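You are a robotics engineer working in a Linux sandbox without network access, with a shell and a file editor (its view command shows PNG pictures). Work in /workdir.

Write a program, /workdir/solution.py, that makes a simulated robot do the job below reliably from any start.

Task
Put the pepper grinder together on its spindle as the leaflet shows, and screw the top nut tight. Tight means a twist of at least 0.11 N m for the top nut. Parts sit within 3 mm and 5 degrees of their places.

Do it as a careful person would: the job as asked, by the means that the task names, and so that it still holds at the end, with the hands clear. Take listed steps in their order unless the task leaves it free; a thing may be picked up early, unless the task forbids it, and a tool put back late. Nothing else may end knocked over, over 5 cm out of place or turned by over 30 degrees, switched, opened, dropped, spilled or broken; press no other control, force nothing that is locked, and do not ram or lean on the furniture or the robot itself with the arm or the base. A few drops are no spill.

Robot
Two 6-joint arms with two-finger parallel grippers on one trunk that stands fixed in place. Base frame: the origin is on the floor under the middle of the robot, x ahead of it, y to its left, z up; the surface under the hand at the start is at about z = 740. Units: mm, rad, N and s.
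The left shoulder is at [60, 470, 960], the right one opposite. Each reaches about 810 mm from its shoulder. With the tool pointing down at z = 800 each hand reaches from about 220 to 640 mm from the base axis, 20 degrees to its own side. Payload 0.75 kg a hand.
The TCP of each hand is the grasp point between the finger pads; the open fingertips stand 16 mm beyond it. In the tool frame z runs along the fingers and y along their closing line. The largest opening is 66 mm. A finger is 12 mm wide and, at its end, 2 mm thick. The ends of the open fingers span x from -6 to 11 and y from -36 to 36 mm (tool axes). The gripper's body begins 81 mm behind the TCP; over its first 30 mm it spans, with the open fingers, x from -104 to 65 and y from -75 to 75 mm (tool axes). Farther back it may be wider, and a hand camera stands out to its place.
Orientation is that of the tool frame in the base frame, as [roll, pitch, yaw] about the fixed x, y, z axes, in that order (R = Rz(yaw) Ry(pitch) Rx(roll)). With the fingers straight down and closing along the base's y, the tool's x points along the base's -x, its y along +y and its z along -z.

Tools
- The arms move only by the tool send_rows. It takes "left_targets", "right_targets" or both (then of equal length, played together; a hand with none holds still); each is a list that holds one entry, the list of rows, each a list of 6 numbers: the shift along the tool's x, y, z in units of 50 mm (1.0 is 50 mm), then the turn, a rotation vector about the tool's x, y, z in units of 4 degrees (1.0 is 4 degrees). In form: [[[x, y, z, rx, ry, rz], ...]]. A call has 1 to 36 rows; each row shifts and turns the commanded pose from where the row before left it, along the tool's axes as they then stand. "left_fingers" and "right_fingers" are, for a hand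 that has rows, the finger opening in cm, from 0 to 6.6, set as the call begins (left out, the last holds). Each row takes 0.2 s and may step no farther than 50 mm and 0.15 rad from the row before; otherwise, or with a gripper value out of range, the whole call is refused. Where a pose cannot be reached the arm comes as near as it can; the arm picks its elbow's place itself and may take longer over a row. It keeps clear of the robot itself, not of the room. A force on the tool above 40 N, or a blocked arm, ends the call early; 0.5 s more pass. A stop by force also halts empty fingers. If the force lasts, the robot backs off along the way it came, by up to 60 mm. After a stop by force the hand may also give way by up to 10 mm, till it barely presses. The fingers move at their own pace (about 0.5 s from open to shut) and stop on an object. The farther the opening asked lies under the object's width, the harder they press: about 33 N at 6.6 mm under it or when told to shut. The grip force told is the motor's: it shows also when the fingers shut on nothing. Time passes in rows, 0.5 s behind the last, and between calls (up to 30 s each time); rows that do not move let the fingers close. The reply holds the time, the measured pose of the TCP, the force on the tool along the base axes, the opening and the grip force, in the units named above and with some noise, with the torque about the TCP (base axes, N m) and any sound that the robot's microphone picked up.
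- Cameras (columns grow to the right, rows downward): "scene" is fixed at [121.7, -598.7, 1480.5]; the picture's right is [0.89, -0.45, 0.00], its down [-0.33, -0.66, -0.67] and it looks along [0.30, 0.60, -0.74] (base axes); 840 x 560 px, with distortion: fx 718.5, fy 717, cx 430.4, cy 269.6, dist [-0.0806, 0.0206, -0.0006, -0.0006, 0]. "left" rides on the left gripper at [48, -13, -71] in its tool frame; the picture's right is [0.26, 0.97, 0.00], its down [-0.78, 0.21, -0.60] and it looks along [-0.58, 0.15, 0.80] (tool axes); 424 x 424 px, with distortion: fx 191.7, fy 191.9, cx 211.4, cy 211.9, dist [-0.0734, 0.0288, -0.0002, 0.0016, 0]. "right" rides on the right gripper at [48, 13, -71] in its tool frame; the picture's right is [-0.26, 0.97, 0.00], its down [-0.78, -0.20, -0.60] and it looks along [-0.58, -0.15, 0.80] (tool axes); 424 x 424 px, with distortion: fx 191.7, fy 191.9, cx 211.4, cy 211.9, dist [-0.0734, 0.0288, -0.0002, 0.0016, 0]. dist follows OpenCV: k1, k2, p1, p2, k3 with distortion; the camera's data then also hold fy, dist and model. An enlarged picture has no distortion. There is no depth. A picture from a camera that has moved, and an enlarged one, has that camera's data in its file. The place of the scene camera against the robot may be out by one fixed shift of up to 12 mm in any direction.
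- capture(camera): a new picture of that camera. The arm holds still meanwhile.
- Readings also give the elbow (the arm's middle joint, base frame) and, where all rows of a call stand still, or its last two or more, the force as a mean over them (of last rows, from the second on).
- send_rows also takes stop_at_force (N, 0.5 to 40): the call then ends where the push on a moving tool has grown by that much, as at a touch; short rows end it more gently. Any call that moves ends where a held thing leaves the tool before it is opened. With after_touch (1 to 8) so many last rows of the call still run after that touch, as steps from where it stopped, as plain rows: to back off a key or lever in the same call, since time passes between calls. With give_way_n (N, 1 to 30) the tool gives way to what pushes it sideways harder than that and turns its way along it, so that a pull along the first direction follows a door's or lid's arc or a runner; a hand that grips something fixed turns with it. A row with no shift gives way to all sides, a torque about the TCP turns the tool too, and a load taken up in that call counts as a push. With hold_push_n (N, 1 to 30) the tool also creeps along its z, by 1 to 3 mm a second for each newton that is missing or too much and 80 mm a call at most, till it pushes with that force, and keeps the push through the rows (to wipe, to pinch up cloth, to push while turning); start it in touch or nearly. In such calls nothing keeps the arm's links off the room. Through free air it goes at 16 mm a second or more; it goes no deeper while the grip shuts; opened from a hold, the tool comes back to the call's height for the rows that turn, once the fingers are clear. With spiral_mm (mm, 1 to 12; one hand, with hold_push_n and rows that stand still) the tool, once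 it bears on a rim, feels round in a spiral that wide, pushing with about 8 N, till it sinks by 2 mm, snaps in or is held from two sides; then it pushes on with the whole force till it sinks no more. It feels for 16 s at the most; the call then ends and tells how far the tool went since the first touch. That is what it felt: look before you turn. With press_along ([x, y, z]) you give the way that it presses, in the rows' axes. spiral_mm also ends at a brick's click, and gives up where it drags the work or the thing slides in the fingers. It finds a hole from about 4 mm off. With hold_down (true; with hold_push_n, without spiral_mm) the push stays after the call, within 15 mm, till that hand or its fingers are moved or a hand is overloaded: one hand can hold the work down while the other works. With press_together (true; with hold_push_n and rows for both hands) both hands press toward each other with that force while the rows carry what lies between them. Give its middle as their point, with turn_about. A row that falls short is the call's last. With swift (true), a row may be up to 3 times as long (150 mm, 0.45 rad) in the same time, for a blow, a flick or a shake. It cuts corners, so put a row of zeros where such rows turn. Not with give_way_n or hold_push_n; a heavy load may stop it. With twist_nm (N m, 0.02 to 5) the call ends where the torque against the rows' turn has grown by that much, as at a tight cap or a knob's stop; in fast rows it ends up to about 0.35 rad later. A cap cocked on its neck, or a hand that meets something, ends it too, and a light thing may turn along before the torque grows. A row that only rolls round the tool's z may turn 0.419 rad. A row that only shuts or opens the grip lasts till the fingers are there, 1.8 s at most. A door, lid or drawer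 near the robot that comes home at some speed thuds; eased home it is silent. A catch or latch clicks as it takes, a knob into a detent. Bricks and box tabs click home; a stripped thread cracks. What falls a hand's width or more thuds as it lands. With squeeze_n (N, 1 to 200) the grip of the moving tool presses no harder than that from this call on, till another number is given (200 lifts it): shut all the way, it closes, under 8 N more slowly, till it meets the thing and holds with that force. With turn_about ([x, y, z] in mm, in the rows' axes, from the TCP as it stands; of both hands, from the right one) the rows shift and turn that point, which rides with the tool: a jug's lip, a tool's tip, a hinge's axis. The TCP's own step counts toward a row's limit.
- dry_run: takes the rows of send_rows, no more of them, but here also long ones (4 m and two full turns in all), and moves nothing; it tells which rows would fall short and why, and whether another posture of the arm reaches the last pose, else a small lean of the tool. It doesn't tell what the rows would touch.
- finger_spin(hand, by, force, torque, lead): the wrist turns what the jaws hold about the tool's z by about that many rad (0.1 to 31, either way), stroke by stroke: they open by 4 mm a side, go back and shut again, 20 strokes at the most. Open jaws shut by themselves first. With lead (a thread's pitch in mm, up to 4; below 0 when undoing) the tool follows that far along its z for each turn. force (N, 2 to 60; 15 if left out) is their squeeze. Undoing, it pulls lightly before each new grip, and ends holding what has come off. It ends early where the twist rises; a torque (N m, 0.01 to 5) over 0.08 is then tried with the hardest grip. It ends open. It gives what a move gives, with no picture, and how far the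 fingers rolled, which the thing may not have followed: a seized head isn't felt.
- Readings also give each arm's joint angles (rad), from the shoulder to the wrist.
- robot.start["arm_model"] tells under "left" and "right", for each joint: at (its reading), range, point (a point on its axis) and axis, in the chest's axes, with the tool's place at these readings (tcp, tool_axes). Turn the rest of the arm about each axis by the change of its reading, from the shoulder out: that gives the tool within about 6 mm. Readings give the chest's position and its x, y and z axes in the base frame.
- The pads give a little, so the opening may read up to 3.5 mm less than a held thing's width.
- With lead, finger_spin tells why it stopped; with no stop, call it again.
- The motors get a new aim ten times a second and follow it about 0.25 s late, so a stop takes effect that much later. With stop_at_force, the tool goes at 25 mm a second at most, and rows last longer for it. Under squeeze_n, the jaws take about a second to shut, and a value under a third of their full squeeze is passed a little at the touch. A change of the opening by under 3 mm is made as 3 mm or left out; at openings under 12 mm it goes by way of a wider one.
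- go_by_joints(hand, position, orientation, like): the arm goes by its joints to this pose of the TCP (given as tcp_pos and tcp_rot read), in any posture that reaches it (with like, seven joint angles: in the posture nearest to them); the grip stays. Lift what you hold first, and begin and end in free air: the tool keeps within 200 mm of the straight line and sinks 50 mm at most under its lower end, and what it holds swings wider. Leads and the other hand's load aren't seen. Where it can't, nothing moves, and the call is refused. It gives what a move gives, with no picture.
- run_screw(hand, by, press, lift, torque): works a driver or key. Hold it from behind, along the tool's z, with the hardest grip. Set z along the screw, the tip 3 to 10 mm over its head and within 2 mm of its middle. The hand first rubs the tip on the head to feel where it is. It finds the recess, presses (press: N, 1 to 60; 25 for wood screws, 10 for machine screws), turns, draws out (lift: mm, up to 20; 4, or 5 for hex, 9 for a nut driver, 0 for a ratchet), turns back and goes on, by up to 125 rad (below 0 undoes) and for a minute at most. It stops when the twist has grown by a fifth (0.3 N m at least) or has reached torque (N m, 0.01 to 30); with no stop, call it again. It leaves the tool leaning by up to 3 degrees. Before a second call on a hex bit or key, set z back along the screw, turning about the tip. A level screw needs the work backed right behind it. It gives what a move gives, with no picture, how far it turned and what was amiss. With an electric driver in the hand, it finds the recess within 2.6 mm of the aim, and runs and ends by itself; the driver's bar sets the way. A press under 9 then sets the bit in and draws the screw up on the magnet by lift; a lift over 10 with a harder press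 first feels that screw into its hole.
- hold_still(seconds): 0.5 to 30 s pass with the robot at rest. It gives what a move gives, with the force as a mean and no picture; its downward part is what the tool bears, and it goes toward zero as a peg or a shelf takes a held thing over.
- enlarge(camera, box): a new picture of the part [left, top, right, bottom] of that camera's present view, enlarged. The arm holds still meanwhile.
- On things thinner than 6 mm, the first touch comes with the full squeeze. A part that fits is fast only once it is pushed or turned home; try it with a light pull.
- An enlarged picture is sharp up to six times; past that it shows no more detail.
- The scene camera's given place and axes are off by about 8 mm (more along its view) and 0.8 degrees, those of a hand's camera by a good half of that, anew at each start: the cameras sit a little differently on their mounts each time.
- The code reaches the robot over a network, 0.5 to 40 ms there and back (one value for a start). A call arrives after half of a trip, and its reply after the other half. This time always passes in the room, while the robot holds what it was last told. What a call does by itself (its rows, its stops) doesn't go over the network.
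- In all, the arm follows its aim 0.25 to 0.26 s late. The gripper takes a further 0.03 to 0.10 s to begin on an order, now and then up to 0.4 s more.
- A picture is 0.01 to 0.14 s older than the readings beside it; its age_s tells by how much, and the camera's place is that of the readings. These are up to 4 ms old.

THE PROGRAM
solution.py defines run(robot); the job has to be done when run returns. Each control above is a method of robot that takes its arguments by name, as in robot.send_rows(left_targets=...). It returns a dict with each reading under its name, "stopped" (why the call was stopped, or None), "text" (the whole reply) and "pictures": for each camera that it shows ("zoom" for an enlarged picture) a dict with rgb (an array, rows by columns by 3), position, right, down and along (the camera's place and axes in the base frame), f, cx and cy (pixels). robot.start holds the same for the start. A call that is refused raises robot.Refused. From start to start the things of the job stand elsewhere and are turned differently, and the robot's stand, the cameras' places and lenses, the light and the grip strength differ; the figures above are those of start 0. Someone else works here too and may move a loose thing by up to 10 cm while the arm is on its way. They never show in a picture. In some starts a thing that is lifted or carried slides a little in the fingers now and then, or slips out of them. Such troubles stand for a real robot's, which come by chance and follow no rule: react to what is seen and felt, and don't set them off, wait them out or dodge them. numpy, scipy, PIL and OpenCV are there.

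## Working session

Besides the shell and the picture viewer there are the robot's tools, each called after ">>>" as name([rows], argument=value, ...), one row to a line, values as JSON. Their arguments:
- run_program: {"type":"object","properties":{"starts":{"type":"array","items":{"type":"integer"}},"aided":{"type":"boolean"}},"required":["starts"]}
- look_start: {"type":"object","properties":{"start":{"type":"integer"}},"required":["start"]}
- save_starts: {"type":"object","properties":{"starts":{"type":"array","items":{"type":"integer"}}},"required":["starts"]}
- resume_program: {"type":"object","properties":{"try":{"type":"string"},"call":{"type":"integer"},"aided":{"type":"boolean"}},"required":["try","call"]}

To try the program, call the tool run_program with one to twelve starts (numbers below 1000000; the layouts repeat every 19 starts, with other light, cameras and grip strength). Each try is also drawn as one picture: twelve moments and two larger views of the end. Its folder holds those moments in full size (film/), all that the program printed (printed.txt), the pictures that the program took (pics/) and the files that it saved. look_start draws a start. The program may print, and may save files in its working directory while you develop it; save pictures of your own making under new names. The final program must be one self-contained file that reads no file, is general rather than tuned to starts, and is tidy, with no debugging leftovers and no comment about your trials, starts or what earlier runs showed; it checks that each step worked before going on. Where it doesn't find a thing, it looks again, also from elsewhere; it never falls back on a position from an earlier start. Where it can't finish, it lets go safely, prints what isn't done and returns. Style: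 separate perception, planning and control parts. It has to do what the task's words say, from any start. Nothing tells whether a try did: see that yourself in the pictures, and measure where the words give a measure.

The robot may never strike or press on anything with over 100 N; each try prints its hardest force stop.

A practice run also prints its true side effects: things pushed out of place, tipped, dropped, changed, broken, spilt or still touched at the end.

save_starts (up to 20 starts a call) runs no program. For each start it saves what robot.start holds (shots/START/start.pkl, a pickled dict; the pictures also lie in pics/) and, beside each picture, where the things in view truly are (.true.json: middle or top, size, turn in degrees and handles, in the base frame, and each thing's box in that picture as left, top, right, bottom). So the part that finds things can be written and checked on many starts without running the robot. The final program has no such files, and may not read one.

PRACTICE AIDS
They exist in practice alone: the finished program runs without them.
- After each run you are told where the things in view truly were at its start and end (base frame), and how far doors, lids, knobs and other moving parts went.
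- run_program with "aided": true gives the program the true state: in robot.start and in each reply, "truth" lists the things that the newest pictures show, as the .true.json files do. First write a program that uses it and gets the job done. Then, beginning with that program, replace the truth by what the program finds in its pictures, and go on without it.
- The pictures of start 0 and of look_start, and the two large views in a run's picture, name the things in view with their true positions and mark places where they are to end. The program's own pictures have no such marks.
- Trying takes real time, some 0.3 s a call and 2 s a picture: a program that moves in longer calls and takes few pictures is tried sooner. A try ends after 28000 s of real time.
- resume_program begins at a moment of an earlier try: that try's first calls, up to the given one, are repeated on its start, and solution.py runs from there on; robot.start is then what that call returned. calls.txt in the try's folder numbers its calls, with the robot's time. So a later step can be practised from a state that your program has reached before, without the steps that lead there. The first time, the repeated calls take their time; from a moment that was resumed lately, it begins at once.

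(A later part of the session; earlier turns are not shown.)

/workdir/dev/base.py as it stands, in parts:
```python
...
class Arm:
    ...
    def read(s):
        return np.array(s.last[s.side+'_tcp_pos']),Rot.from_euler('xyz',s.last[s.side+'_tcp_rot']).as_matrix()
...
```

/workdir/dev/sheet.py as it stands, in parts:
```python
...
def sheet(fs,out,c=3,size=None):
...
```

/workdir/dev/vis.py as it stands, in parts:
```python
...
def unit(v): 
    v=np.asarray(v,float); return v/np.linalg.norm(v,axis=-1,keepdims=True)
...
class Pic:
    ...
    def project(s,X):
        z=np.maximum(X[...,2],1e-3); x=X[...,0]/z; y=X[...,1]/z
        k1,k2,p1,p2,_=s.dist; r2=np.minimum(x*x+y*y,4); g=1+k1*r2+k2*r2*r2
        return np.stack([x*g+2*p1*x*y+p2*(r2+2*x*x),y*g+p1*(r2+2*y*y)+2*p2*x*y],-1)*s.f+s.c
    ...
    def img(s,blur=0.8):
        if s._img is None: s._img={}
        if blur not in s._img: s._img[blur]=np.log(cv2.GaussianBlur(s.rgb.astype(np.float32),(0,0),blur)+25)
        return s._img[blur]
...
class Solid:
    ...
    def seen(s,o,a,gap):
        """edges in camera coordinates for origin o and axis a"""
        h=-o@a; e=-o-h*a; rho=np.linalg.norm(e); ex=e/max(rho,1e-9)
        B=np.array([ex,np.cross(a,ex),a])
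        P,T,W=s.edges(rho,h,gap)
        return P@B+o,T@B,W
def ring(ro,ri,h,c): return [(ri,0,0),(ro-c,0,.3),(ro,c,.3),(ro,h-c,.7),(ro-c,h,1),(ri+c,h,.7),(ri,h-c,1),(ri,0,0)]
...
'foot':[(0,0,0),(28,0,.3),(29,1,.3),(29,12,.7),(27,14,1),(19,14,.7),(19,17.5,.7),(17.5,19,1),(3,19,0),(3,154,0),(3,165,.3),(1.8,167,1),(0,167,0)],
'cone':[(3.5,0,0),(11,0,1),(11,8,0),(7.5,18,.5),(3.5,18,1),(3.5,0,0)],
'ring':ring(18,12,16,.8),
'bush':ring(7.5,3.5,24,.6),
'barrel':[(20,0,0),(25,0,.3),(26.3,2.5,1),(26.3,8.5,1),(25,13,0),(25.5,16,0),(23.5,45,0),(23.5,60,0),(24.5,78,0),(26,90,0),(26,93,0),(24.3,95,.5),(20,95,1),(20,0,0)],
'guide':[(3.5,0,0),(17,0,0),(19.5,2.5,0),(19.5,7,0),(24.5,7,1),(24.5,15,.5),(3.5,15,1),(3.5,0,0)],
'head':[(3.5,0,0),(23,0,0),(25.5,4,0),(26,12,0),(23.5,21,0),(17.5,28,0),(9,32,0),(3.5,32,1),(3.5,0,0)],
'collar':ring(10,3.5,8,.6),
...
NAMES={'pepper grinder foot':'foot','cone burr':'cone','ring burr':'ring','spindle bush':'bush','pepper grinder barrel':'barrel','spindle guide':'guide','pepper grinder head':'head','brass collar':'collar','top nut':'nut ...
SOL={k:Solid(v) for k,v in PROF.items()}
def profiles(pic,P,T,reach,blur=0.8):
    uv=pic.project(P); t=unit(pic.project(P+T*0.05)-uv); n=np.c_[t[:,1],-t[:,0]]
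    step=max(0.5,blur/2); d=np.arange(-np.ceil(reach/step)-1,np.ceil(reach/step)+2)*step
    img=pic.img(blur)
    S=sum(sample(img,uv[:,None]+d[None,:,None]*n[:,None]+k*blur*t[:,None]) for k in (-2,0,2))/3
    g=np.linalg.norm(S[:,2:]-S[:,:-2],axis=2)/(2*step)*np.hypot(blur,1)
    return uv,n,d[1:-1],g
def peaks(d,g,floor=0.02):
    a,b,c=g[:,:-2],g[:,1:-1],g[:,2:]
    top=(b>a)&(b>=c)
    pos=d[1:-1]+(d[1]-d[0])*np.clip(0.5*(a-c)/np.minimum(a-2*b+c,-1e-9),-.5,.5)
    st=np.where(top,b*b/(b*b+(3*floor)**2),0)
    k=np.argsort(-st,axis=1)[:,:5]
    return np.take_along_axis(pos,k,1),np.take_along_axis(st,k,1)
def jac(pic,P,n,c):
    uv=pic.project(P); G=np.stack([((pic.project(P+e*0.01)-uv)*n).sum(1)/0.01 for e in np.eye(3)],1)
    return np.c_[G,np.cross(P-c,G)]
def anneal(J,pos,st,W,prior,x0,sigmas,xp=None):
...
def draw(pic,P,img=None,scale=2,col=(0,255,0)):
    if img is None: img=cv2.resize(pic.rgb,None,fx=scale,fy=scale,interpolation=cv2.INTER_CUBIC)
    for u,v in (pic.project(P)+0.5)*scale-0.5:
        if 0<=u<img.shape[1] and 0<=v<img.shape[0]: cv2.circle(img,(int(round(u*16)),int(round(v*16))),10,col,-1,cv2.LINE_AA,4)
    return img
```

View /workdir/view/a.png

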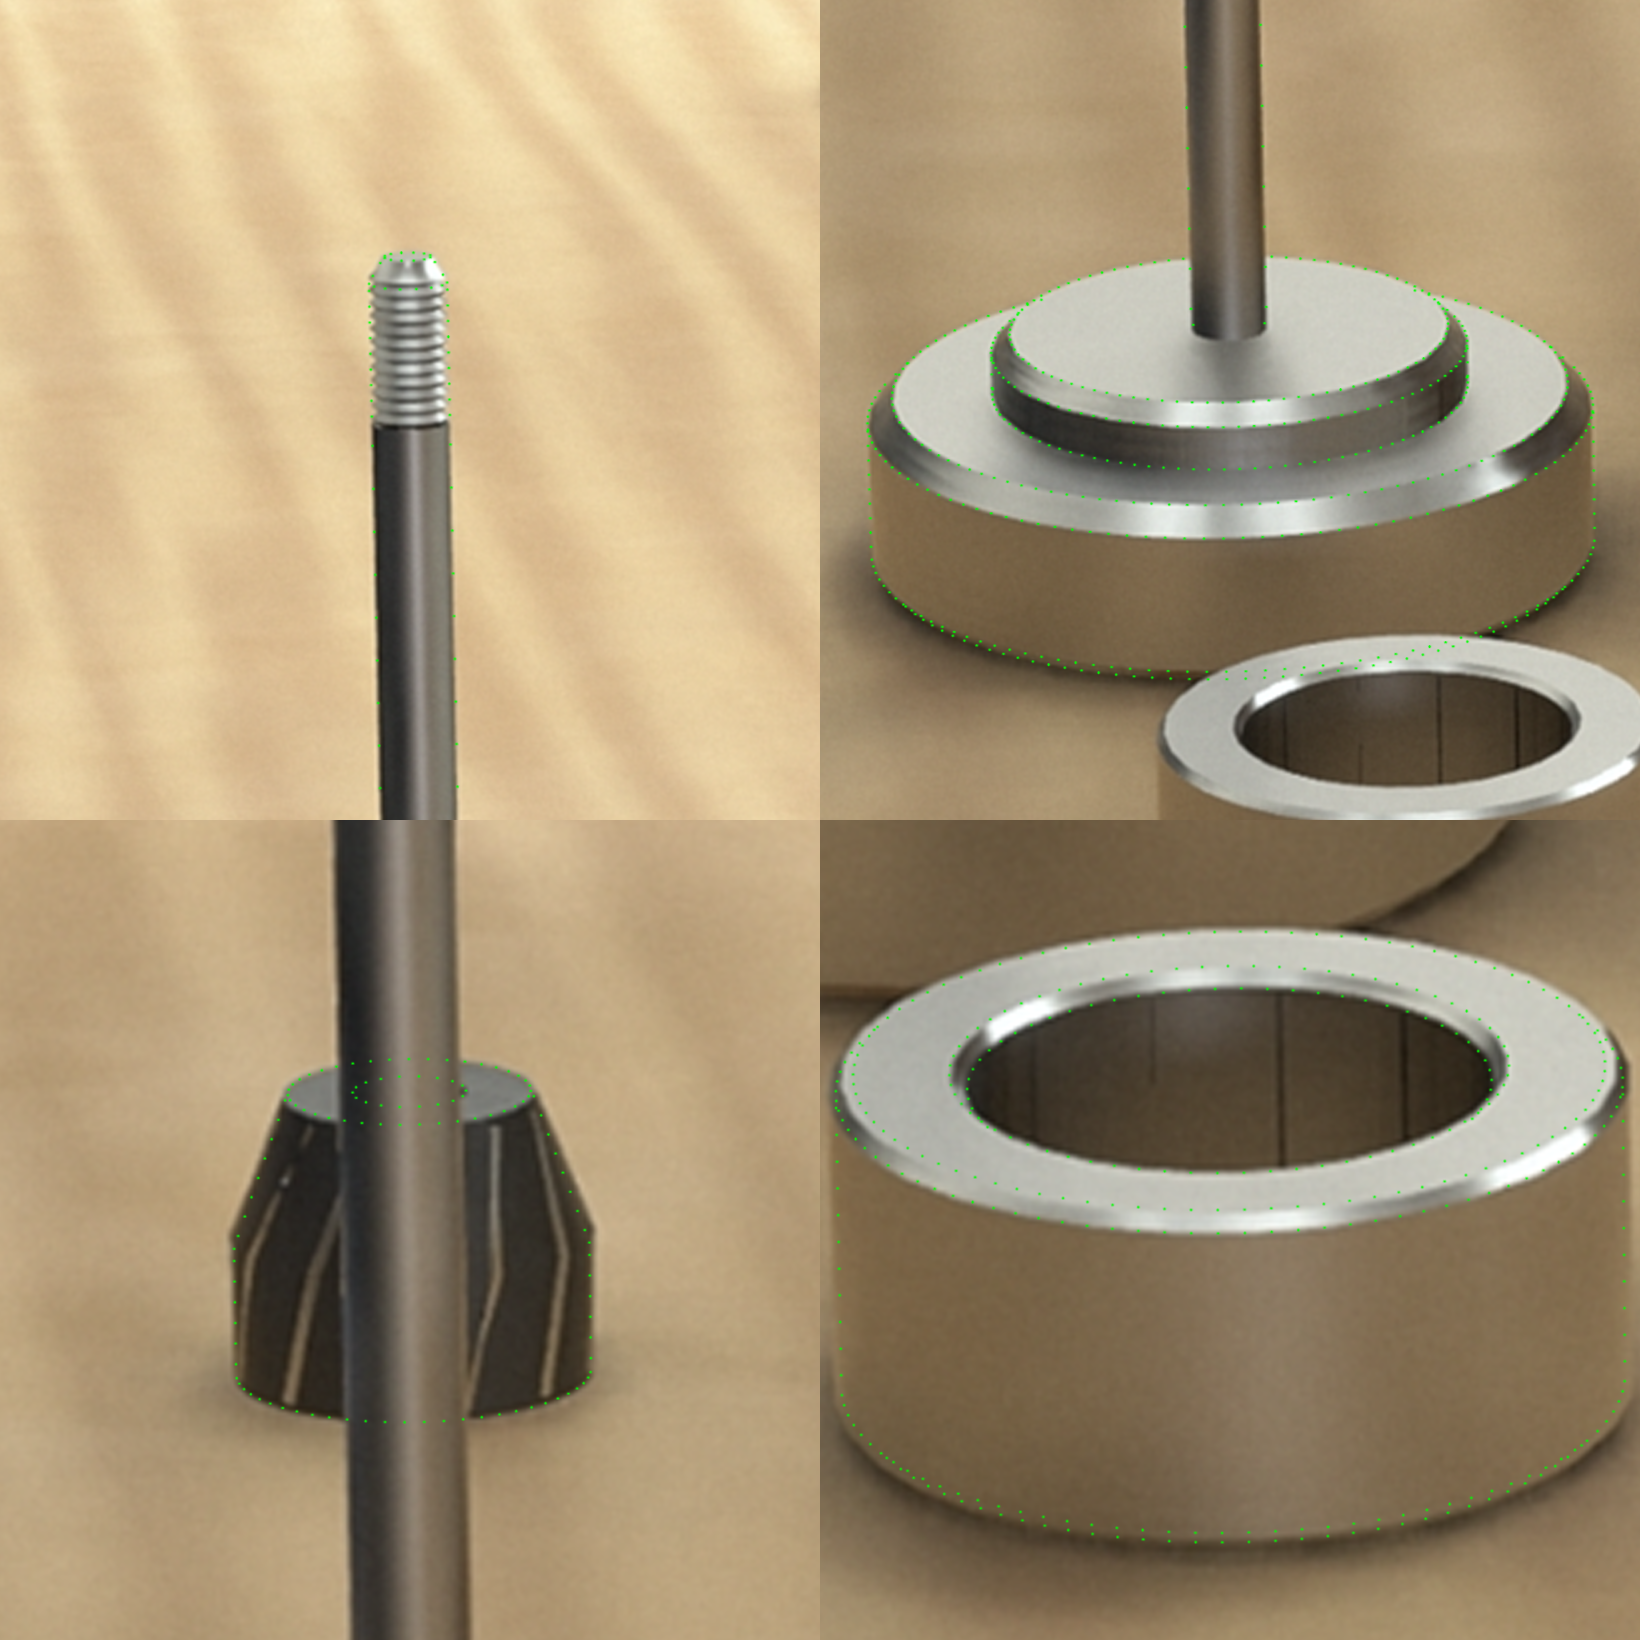

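View /workdir/view/b.png

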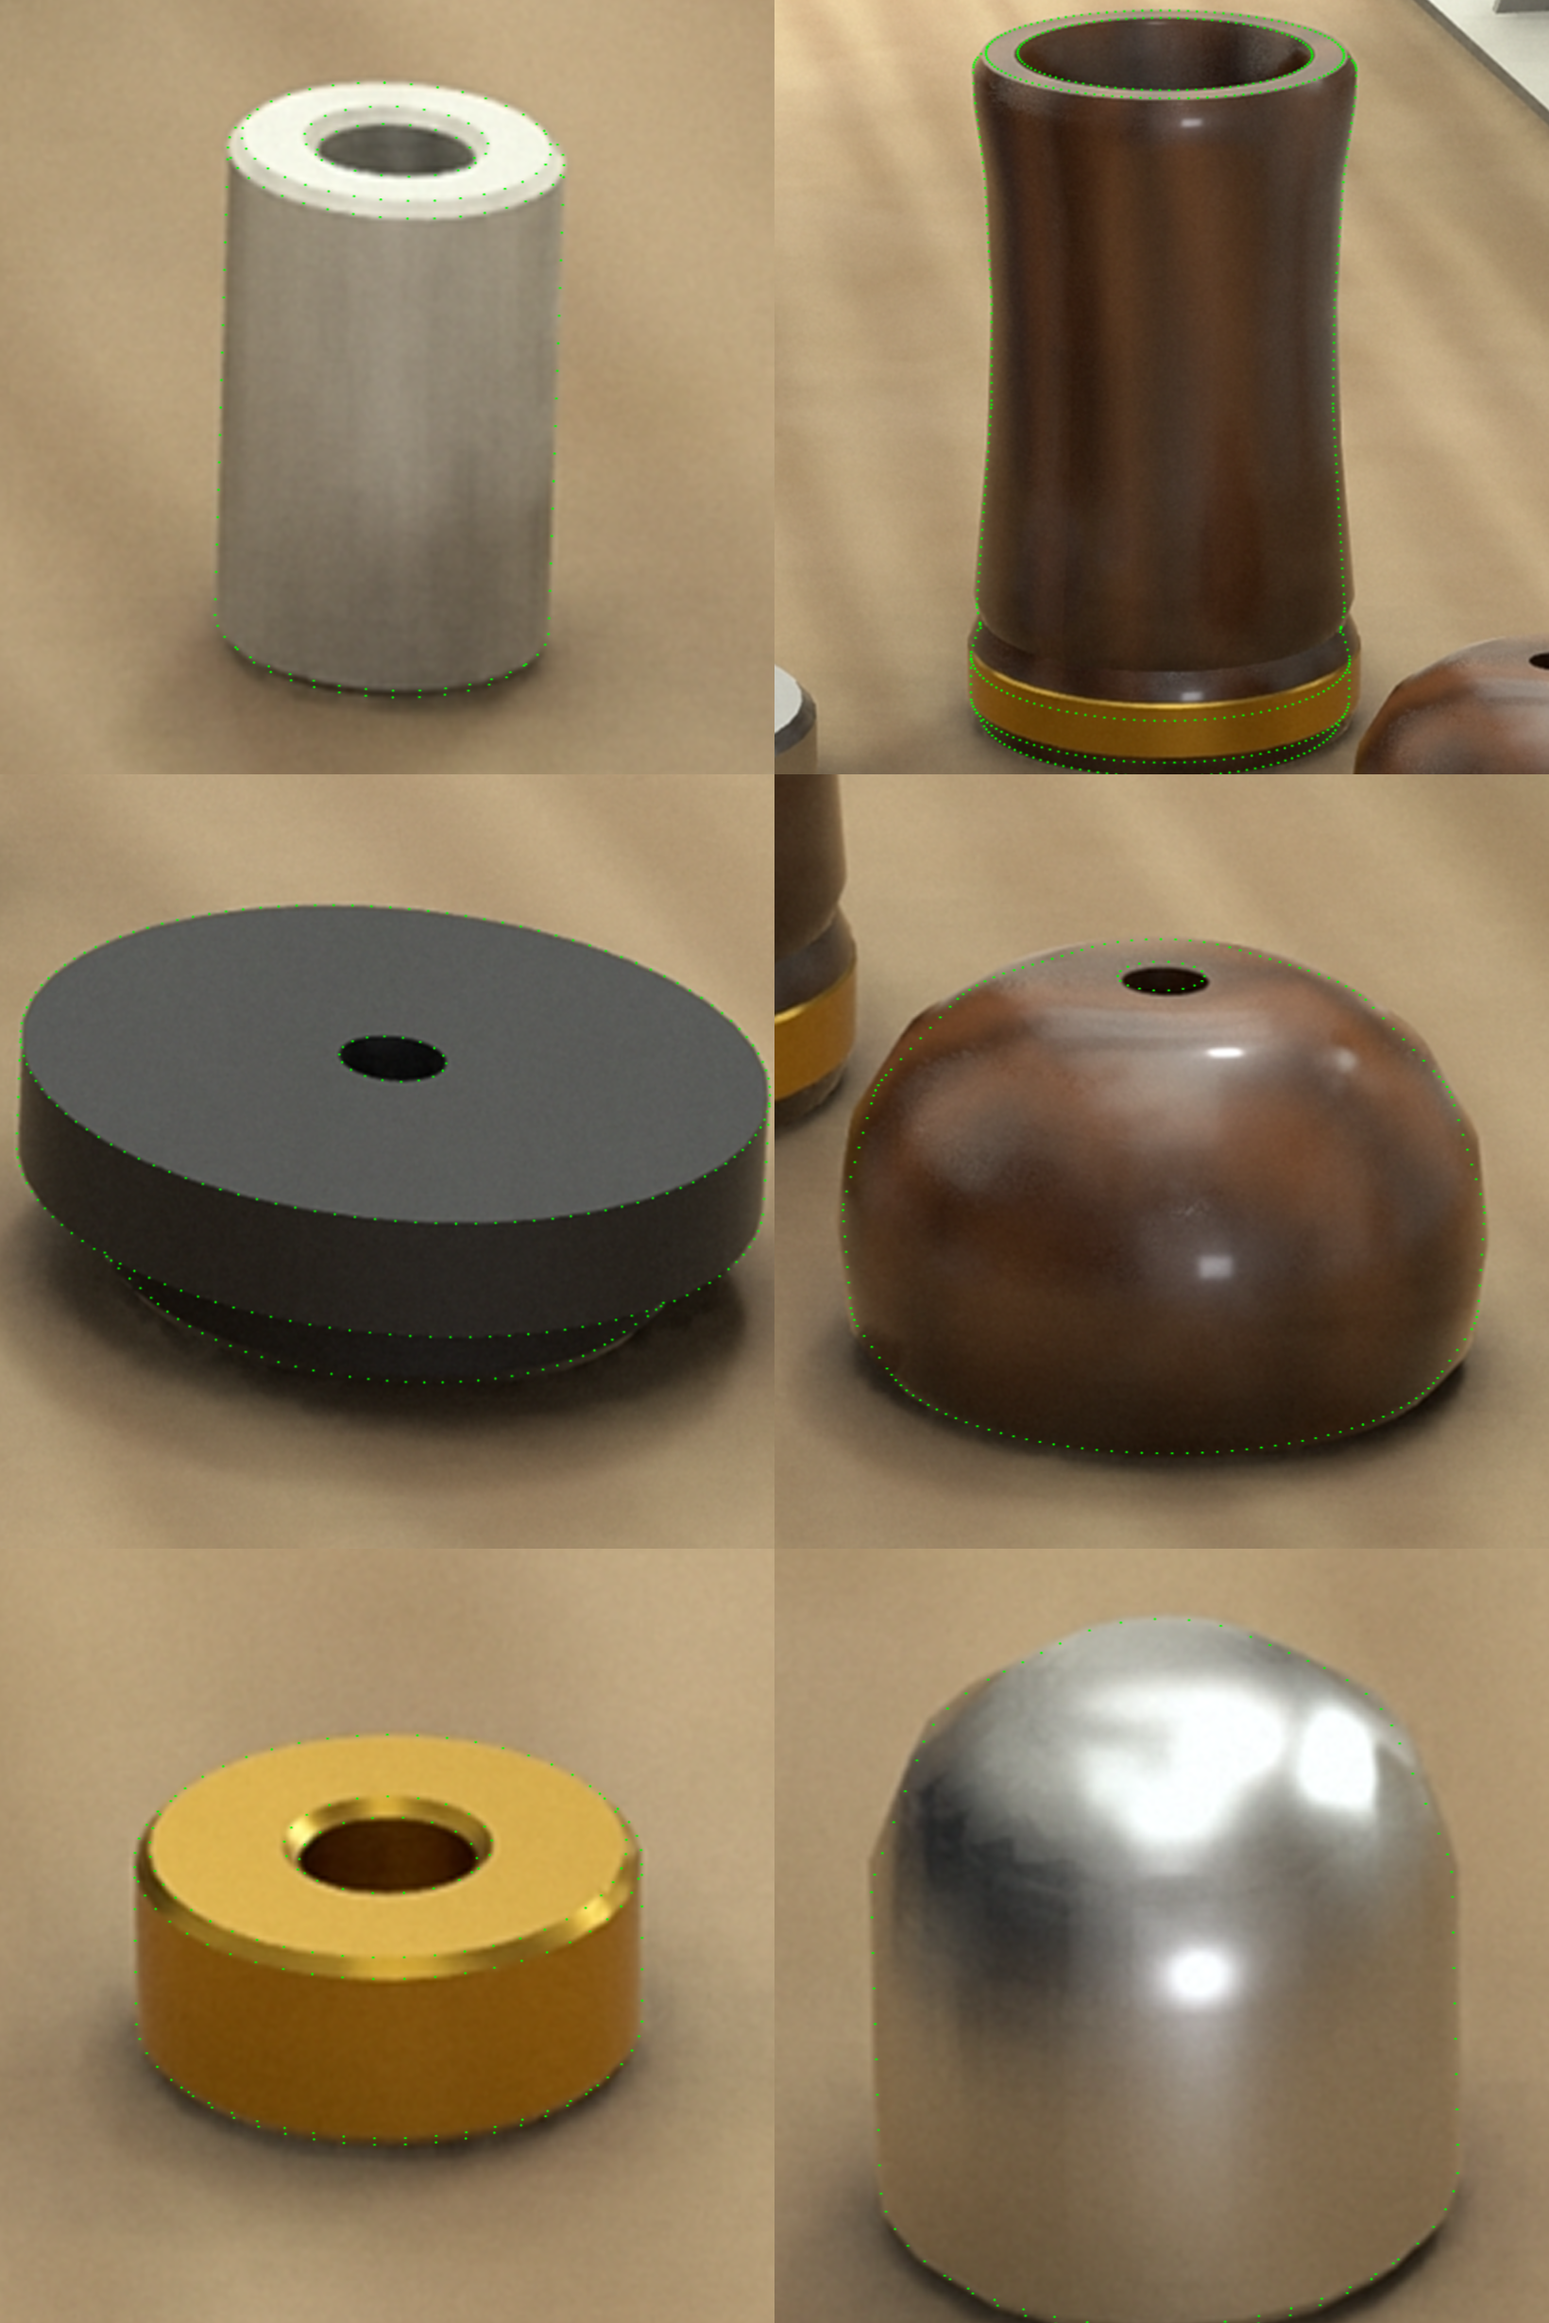

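```bash
cd /workdir; python3 - <<'EOF'
import re
s=open('dev/vis.py').read()
s=s.replace("'ring':ring(18,12,16,.8)","'ring':ring(18.3,12,16,.6)")
s=s.replace("(11,0,1),(11,8,0)","(11,0,1),(11.2,9,0)")
s=s.replace("[(20,0,0),(25,0,.3),(26.3,2.5,1),(26.3,8.5,1),(25,13,0),(25.5,16,0),(23.5,45,0),(23.5,60,0),(24.5,78,0),(26,90,0),(26,93,0),(24.3,95,.5),(20,95,1),(20,0,0)]","[(20,0,0),(25.5,0,.3),(27,3,1),(27,10.5,1),(25.2,14.5,0),(26,19,0),(24,45,0),(23.7,60,0),(24.5,78,0),(26,90,0),(26,93,0),(24.3,95,.5),(20,95,1),(20,0,0)]")
s=s.replace("(23,0,0),(25.5,4,0),(26,12,0),(23.5,21,0),(17.5,28,0),(9,32,0)","(23,0,0),(25.8,4,0),(26.3,12,0),(25.3,20,0),(19.5,27.5,0),(9,32,0)")
open('dev/vis.py','w').write(s)
EOF
cat > dev/pnp.py <<'EOF'
import pickle,sys
sys.path.insert(0,'dev')
from vis import *; from sheet import sheet
np.set_printoptions(precision=2,suppress=True,linewidth=170)
def model(pic,T,pos,R,gap=1.5):
    P=[];Tn=[];W=[]
    for n,c in T.items():
        o=(np.r_[c[:2],740]-pos)@R
        if o[2]<60 or np.abs(o[:2]/o[2]).max()>1.3: continue
        p,t,w=SOL[n].seen(o,R[2].copy(),gap*o[2]/190)
        P.append(p);Tn.append(t);W.append(w)
    return np.vstack(P),np.vstack(Tn),np.concatenate(W)
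def free(pic,uv):
    return ((uv>4)&(uv<419)).all(-1)&~pic.fm[np.clip(uv[...,1],0,423).astype(int),np.clip(uv[...,0],0,423).astype(int)]
def solve(pic,T,pos,R,rng):
    P,Tn,W=model(pic,T,pos,R,4); uv=pic.project(P); t=unit(pic.project(P+Tn*.05)-uv)
    im=pic.img(1.5); gx=cv2.Sobel(im,cv2.CV_32F,1,0)/8; gy=cv2.Sobel(im,cv2.CV_32F,0,1)/8
    g=np.arange(-rng,rng+.1,.7); G=np.radians(np.stack(np.meshgrid(g,g,g[::2]),-1).reshape(-1,3))
    sc=[]
    for Gi in np.array_split(G,20):
        q=pic.project(np.einsum('kij,nj->kni',Rot.from_rotvec(Gi).as_matrix(),P)); ok=free(pic,q)
        q=np.clip(np.round(q),0,423).astype(int); X=gx[q[...,1],q[...,0]]; Y=gy[q[...,1],q[...,0]]
        a=np.linalg.norm(X*t[None,:,1:]-Y*t[None,:,:1],axis=2); b=np.linalg.norm(X*t[None,:,:1]+Y*t[None,:,1:],axis=2)
        sc.append(((a/(a+.05)-b/(b+.05))*ok*W).sum(1))
    R=R@Rot.from_rotvec(G[np.concatenate(sc).argmax()]).as_matrix().T
    for reach,sg in ((8,[4,3]),(6,[3,2]),(4,[2,1]),(3,[1,.7]),(3,[.7])):
        P,Tn,W=model(pic,T,pos,R); uv,nn,d,g=profiles(pic,P,Tn,reach,0.6); ps,st=peaks(d,g)
        W=W*free(pic,uv); J=jac(pic,P,nn,np.zeros(3))
        x,H,sc=anneal(J,ps,st,W,np.diag([1e-2]*3+[100]*3),np.zeros(6),sg)
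        R=R@Rot.from_rotvec(x[3:]).as_matrix().T; pos=pos-R@x[:3]
    return pos,R,sc,np.sqrt(np.diag(np.linalg.inv(H+np.eye(6)*1e-6)))
if __name__=='__main__':
  for s in sys.argv[1:]:
    D=pickle.load(open(f'runs/005_start{s}/log.pkl','rb')); res=[]; ims=[]
    T={NAMES[t['name']]:np.array(t['centre']) for t in D['start']['truth'] if t['name'] in NAMES}
    fm={c:cv2.dilate(cv2.morphologyEx((np.percentile([l['pic']['rgb'][...,0] for l in D['log'] if l['kind']=='pic' and l['cam']==c],30,axis=0)<75).astype(np.uint8),cv2.MORPH_OPEN,np.ones((3,3))),np.ones((7,7)))>0 for c in('left','right')}
    for l in D['log']:
        if l['kind']=='go': last=l; continue
        T.update({NAMES[t['name']]:np.array(t['centre']) for t in l['r']['truth'] if t['name'] in NAMES})
        pic=Pic(l['pic']); pic.fm=fm[l['cam']]
        pos,R,sc,sd=solve(pic,T,pic.pos,pic.R,8.4)
        q=np.array(last['r'][l['cam']+'_joint angles'])[[0,1,3,4,5,6]]
        print(s,l['cam'],q,'dpos',pos-pic.pos,'drot',np.degrees(Rot.from_matrix(R@pic.R.T).as_rotvec()),'sc %.2f'%sc,'sd %.2f'%np.degrees(sd[3:]).max())
        res.append(dict(side=l['cam'],q=q,pos=pos,R=R,npos=pic.pos,nR=pic.R,sc=sc,sd=sd,r=last['r'],cmd=(last['p'],last['R'])))
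        ims.append(draw(pic,model(pic,T,pos,R,4)[0],scale=1))
    pickle.dump((D['start']['arm_model'],res),open(f'dev/pnp{s}.pkl','wb'))
    sheet(ims[3:11]+ims[30:38],f'view/pnp{s}.png',4)
EOF
export OMP_NUM_THREADS=1; time (python3 dev/pnp.py 0 3 > /tmp/a.txt & python3 dev/pnp.py 6 15 > /tmp/b.txt; wait); head -54 /tmp/a.txt
```

```text
0 left [ 0.5  -0.24  1.97  0.01  1.42  0.5 ] dpos [-1.22  3.64  7.59] drot [ 2.58 -1.53  0.05] sc 0.91 sd 210.65
0 left [0.81 0.03 1.67 0.01 1.44 0.81] dpos [-0.38  4.39 -0.59] drot [ 1.23 -2.36 -0.73] sc 0.83 sd 0.17
0 left [1.01 0.39 1.16 0.   1.58 1.  ] dpos [-1.06  5.01 -0.4 ] drot [ 0.4  -2.31 -0.54] sc 0.79 sd 0.09
0 left [0.52 0.29 1.87 0.05 1.01 0.77] dpos [-1.62  6.52 -1.04] drot [ 1.48 -1.45 -2.28] sc 0.72 sd 0.33
0 left [ 1.15  0.1   2.03 -0.55  0.86  1.42] dpos [-2.56  2.98  2.51] drot [-0.11 -1.77 -2.22] sc 0.76 sd 0.06
0 left [ 0.32  0.04  2.07  0.4   0.61 -0.72] dpos [5.58 2.6  3.59] drot [ 2.43 -1.61 -1.61] sc 0.79 sd 0.21
0 left [ 1.09  0.59  1.18 -0.07  1.41 -1.14] dpos [  1.17 -13.06   1.73] drot [ 0.04 -2.84 -1.04] sc 0.77 sd 0.06
0 left [ 0.85  0.62  0.86  0.04  1.61 -0.67] dpos [ 5.64 -6.32  0.97] drot [ 0.93 -2.63 -0.16] sc 0.80 sd 0.07
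0 left [0.83 0.64 1.27 0.   1.21 0.34] dpos [ 2.52  2.07 -1.  ] drot [ 1.02 -2.36 -1.25] sc 0.72 sd 0.08
0 left [ 0.88  0.52  1.38 -0.06  1.15  0.52] dpos [ 1.44  2.07 -0.52] drot [ 1.03 -2.43 -1.25] sc 0.77 sd 0.06
0 left [ 0.63  0.17  1.97  0.57  0.69 -1.15] dpos [ 5.61 -2.57  1.05] drot [ 1.47 -2.26 -1.25] sc 0.72 sd 0.05
0 left [ 0.43  0.33  1.53  0.33  1.2  -1.36] dpos [ 6.18 -5.35  1.8 ] drot [ 2.03 -2.1  -0.77] sc 0.80 sd 0.07
0 left [ 1.12  0.28  1.75 -0.33  0.95  1.15] dpos [-1.43  2.85  1.32] drot [ 0.14 -2.08 -1.77] sc 0.79 sd 0.10
0 left [ 0.8   0.58  1.44 -0.02  1.1   0.63] dpos [ 0.47  4.31 -0.43] drot [ 0.82 -2.02 -1.56] sc 0.78 sd 0.08
0 left [ 0.88  0.44  1.27 -0.27  1.39  1.36] dpos [-6.79  4.19  0.29] drot [ 0.75 -2.55 -1.21] sc 0.83 sd 0.52
0 left [ 1.02  0.37  1.87 -0.66  0.75  1.53] dpos [-4.68  1.18  2.23] drot [ 0.37 -1.59 -2.36] sc 0.77 sd 0.13
0 left [ 0.63  0.24  1.73 -0.04  0.85  0.15] dpos [4.1  1.79 3.41] drot [ 1.77 -1.84 -1.38] sc 0.75 sd 0.16
0 left [ 0.87  0.73  1.07  0.18  1.01 -0.5 ] dpos [ 5.93 -2.9  -0.75] drot [ 0.54 -2.57 -1.04] sc 0.68 sd 0.05
0 left [ 0.61  0.12  1.67  0.17  1.32 -1.33] dpos [ 6.53 -8.54  2.36] drot [ 1.44 -2.5  -0.82] sc 0.80 sd 0.08
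0 left [ 1.02  0.45  1.15 -0.01  1.51  0.48] dpos [ 3.28  1.88 -0.27] drot [ 0.52 -2.45 -0.57] sc 0.77 sd 0.10
0 left [ 0.95  0.69  0.98  0.1   1.25 -0.43] dpos [ 5.58 -5.37  1.03] drot [ 0.68 -2.64 -0.58] sc 0.78 sd 0.05
0 left [ 0.47 -0.13  2.21  0.56  1.01 -1.6 ] dpos [ 6.16 -4.39  2.29] drot [ 1.97 -1.98 -1.03] sc 0.75 sd 0.08
0 left [ 0.8   0.34  1.71 -0.39  0.87  1.11] dpos [-2.93  5.13 -0.79] drot [ 0.41 -2.27 -2.15] sc 0.71 sd 0.28
0 left [ 0.69  0.34  1.32 -0.01  1.42  0.35] dpos [-4.63 -7.45  2.09] drot [ 3.45 -3.51 -0.73] sc 0.76 sd 0.14
0 left [0.87 0.19 1.59 0.01 1.39 0.62] dpos [-2.01  0.11 -3.96] drot [ 1.67 -3.22 -0.84] sc 0.81 sd 0.21
0 left [ 1.14  0.64  1.09 -0.07  1.34  0.8 ] dpos [ 0.28  2.23 -0.63] drot [ 0.17 -2.55 -0.9 ] sc 0.79 sd 0.05
0 left [ 0.83  0.48  1.16  0.03  1.26 -0.1 ] dpos [ 4.17 -1.28  0.62] drot [ 1.17 -2.62 -0.46] sc 0.78 sd 0.08
0 right [ 0.5  -0.24  1.97  0.01  1.42  0.5 ] dpos [-4.81 -1.22  4.72] drot [1.34 0.9  2.29] sc 0.71 sd 0.17
0 right [0.82 0.02 1.68 0.   1.44 0.82] dpos [-4.77 -1.86  4.98] drot [0.79 1.2  2.09] sc 0.70 sd 0.09
0 right [ 1.01  0.39  1.16 -0.    1.59  1.01] dpos [-4.49 -3.28  5.66] drot [0.44 1.23 2.43] sc 0.70 sd 0.07
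0 right [ 0.91  0.44  1.46  0.43  1.05 -1.23] dpos [ 2.48 -8.76  2.38] drot [1.08 0.47 1.83] sc 0.71 sd 0.24
0 right [ 0.95  0.44  1.3  -0.04  1.45 -0.67] dpos [ 2.93 -9.72  5.02] drot [0.83 2.32 2.08] sc 0.67 sd 0.07
0 right [ 0.93  0.32  1.55 -0.06  1.09  0.29] dpos [-2.92 -7.78  4.08] drot [0.52 1.28 1.79] sc 0.67 sd 0.04
0 right [ 1.29  0.55  1.22 -0.39  1.06  0.94] dpos [-3.23 -7.    0.04] drot [-1.03  0.67  1.57] sc 0.71 sd 0.04
0 right [ 0.85  0.35  1.54 -0.37  1.1   1.18] dpos [-4.64 -3.94  2.51] drot [0.05 1.41 1.47] sc 0.69 sd 0.05
0 right [ 1.03  0.48  1.37 -0.13  0.87  0.29] dpos [-2.78 -8.12  0.19] drot [-0.2   0.44  1.63] sc 0.75 sd 0.12
0 right [ 0.86  0.48  1.42 -0.13  1.05  0.59] dpos [-4.61 -6.59  4.22] drot [0.56 1.05 1.85] sc 0.67 sd 0.15
0 right [ 0.38  0.22  1.69  0.06  1.07 -0.32] dpos [-4.46 -5.18  3.3 ] drot [1.13 0.58 1.82] sc 0.69 sd 0.10
0 right [ 0.91  0.42  1.64 -0.4   0.72  0.85] dpos [-2.23 -7.49  1.63] drot [-0.24  1.1   1.28] sc 0.64 sd 0.24
0 right [ 0.68  0.41  1.32  0.19  1.22 -0.79] dpos [  2.54 -10.83   1.99] drot [1.43 1.2  2.25] sc 0.66 sd 0.07
0 right [ 1.23  0.6   1.11 -0.19  1.16  0.6 ] dpos [-2.61 -9.02  2.23] drot [-0.25  0.97  2.03] sc 0.73 sd 0.04
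0 right [ 1.13  0.83  0.78  0.1   1.49 -1.2 ] dpos [ 6.77 -6.04  7.94] drot [-0.55  2.13  2.16] sc 0.78 sd 0.41
0 right [ 0.74  0.61  0.88 -0.1   1.41  0.43] dpos [ 5.82 -8.38  5.02] drot [0.97 2.93 2.4 ] sc 0.76 sd 0.44
0 right [ 0.99  0.75  0.75 -0.01  1.69 -0.1 ] dpos [14.98  3.16 13.39] drot [-1.08  4.97  2.05] sc 0.56 sd 0.07
0 right [ 0.36 -0.07  2.09  0.56  1.13 -1.69] dpos [ 3.   -8.13 -0.06] drot [ 2.34 -0.05  1.73] sc 0.68 sd 0.04
0 right [ 0.89  0.37  1.36 -0.04  1.44 -1.01] dpos [  5.   -10.14   3.95] drot [0.9  2.36 2.13] sc 0.68 sd 0.07
0 right [ 1.07  0.92  0.79 -0.46  1.19  1.14] dpos [-6.73 -1.37 -5.64] drot [-1.89 -0.24  1.46] sc 0.70 sd 0.34
0 right [ 1.08  0.56  1.27 -0.05  1.02  0.14] dpos [0.92 3.37 8.89] drot [-2.17  1.94  1.04] sc 0.52 sd 0.05
0 right [ 0.79  0.63  0.97 -0.    1.49 -0.  ] dpos [-2.14 -8.49  4.36] drot [1.13 1.39 2.39] sc 0.70 sd 0.06
0 right [ 0.82  0.64  1.23  0.12  0.89 -0.3 ] dpos [ -1.81 -10.     1.11] drot [0.82 0.38 1.75] sc 0.72 sd 0.23
0 right [ 1.03  0.35  1.57  0.14  1.06 -0.65] dpos [ 6.62 -3.02 13.68] drot [-1.06  2.62  1.85] sc 0.56 sd 0.05
0 right [ 0.68  0.64  1.1   0.35  1.26 -1.2 ] dpos [19.05 -4.94  3.15] drot [0.8  3.33 3.3 ] sc 0.57 sd 0.09
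0 right [ 1.19  0.18  1.93 -0.54  0.88  1.39] dpos [-4.67 -4.75 -0.24] drot [-1.02  0.85  1.05] sc 0.68 sd 0.05
0 right [ 0.76  0.02  1.83  0.05  1.14 -0.35] dpos [ 1.37 -7.89  4.94] drot [0.92 1.85 2.02] sc 0.65 sd 0.05
real	1m28.753s
user	2m47.246s
sys	0m5.863s
```

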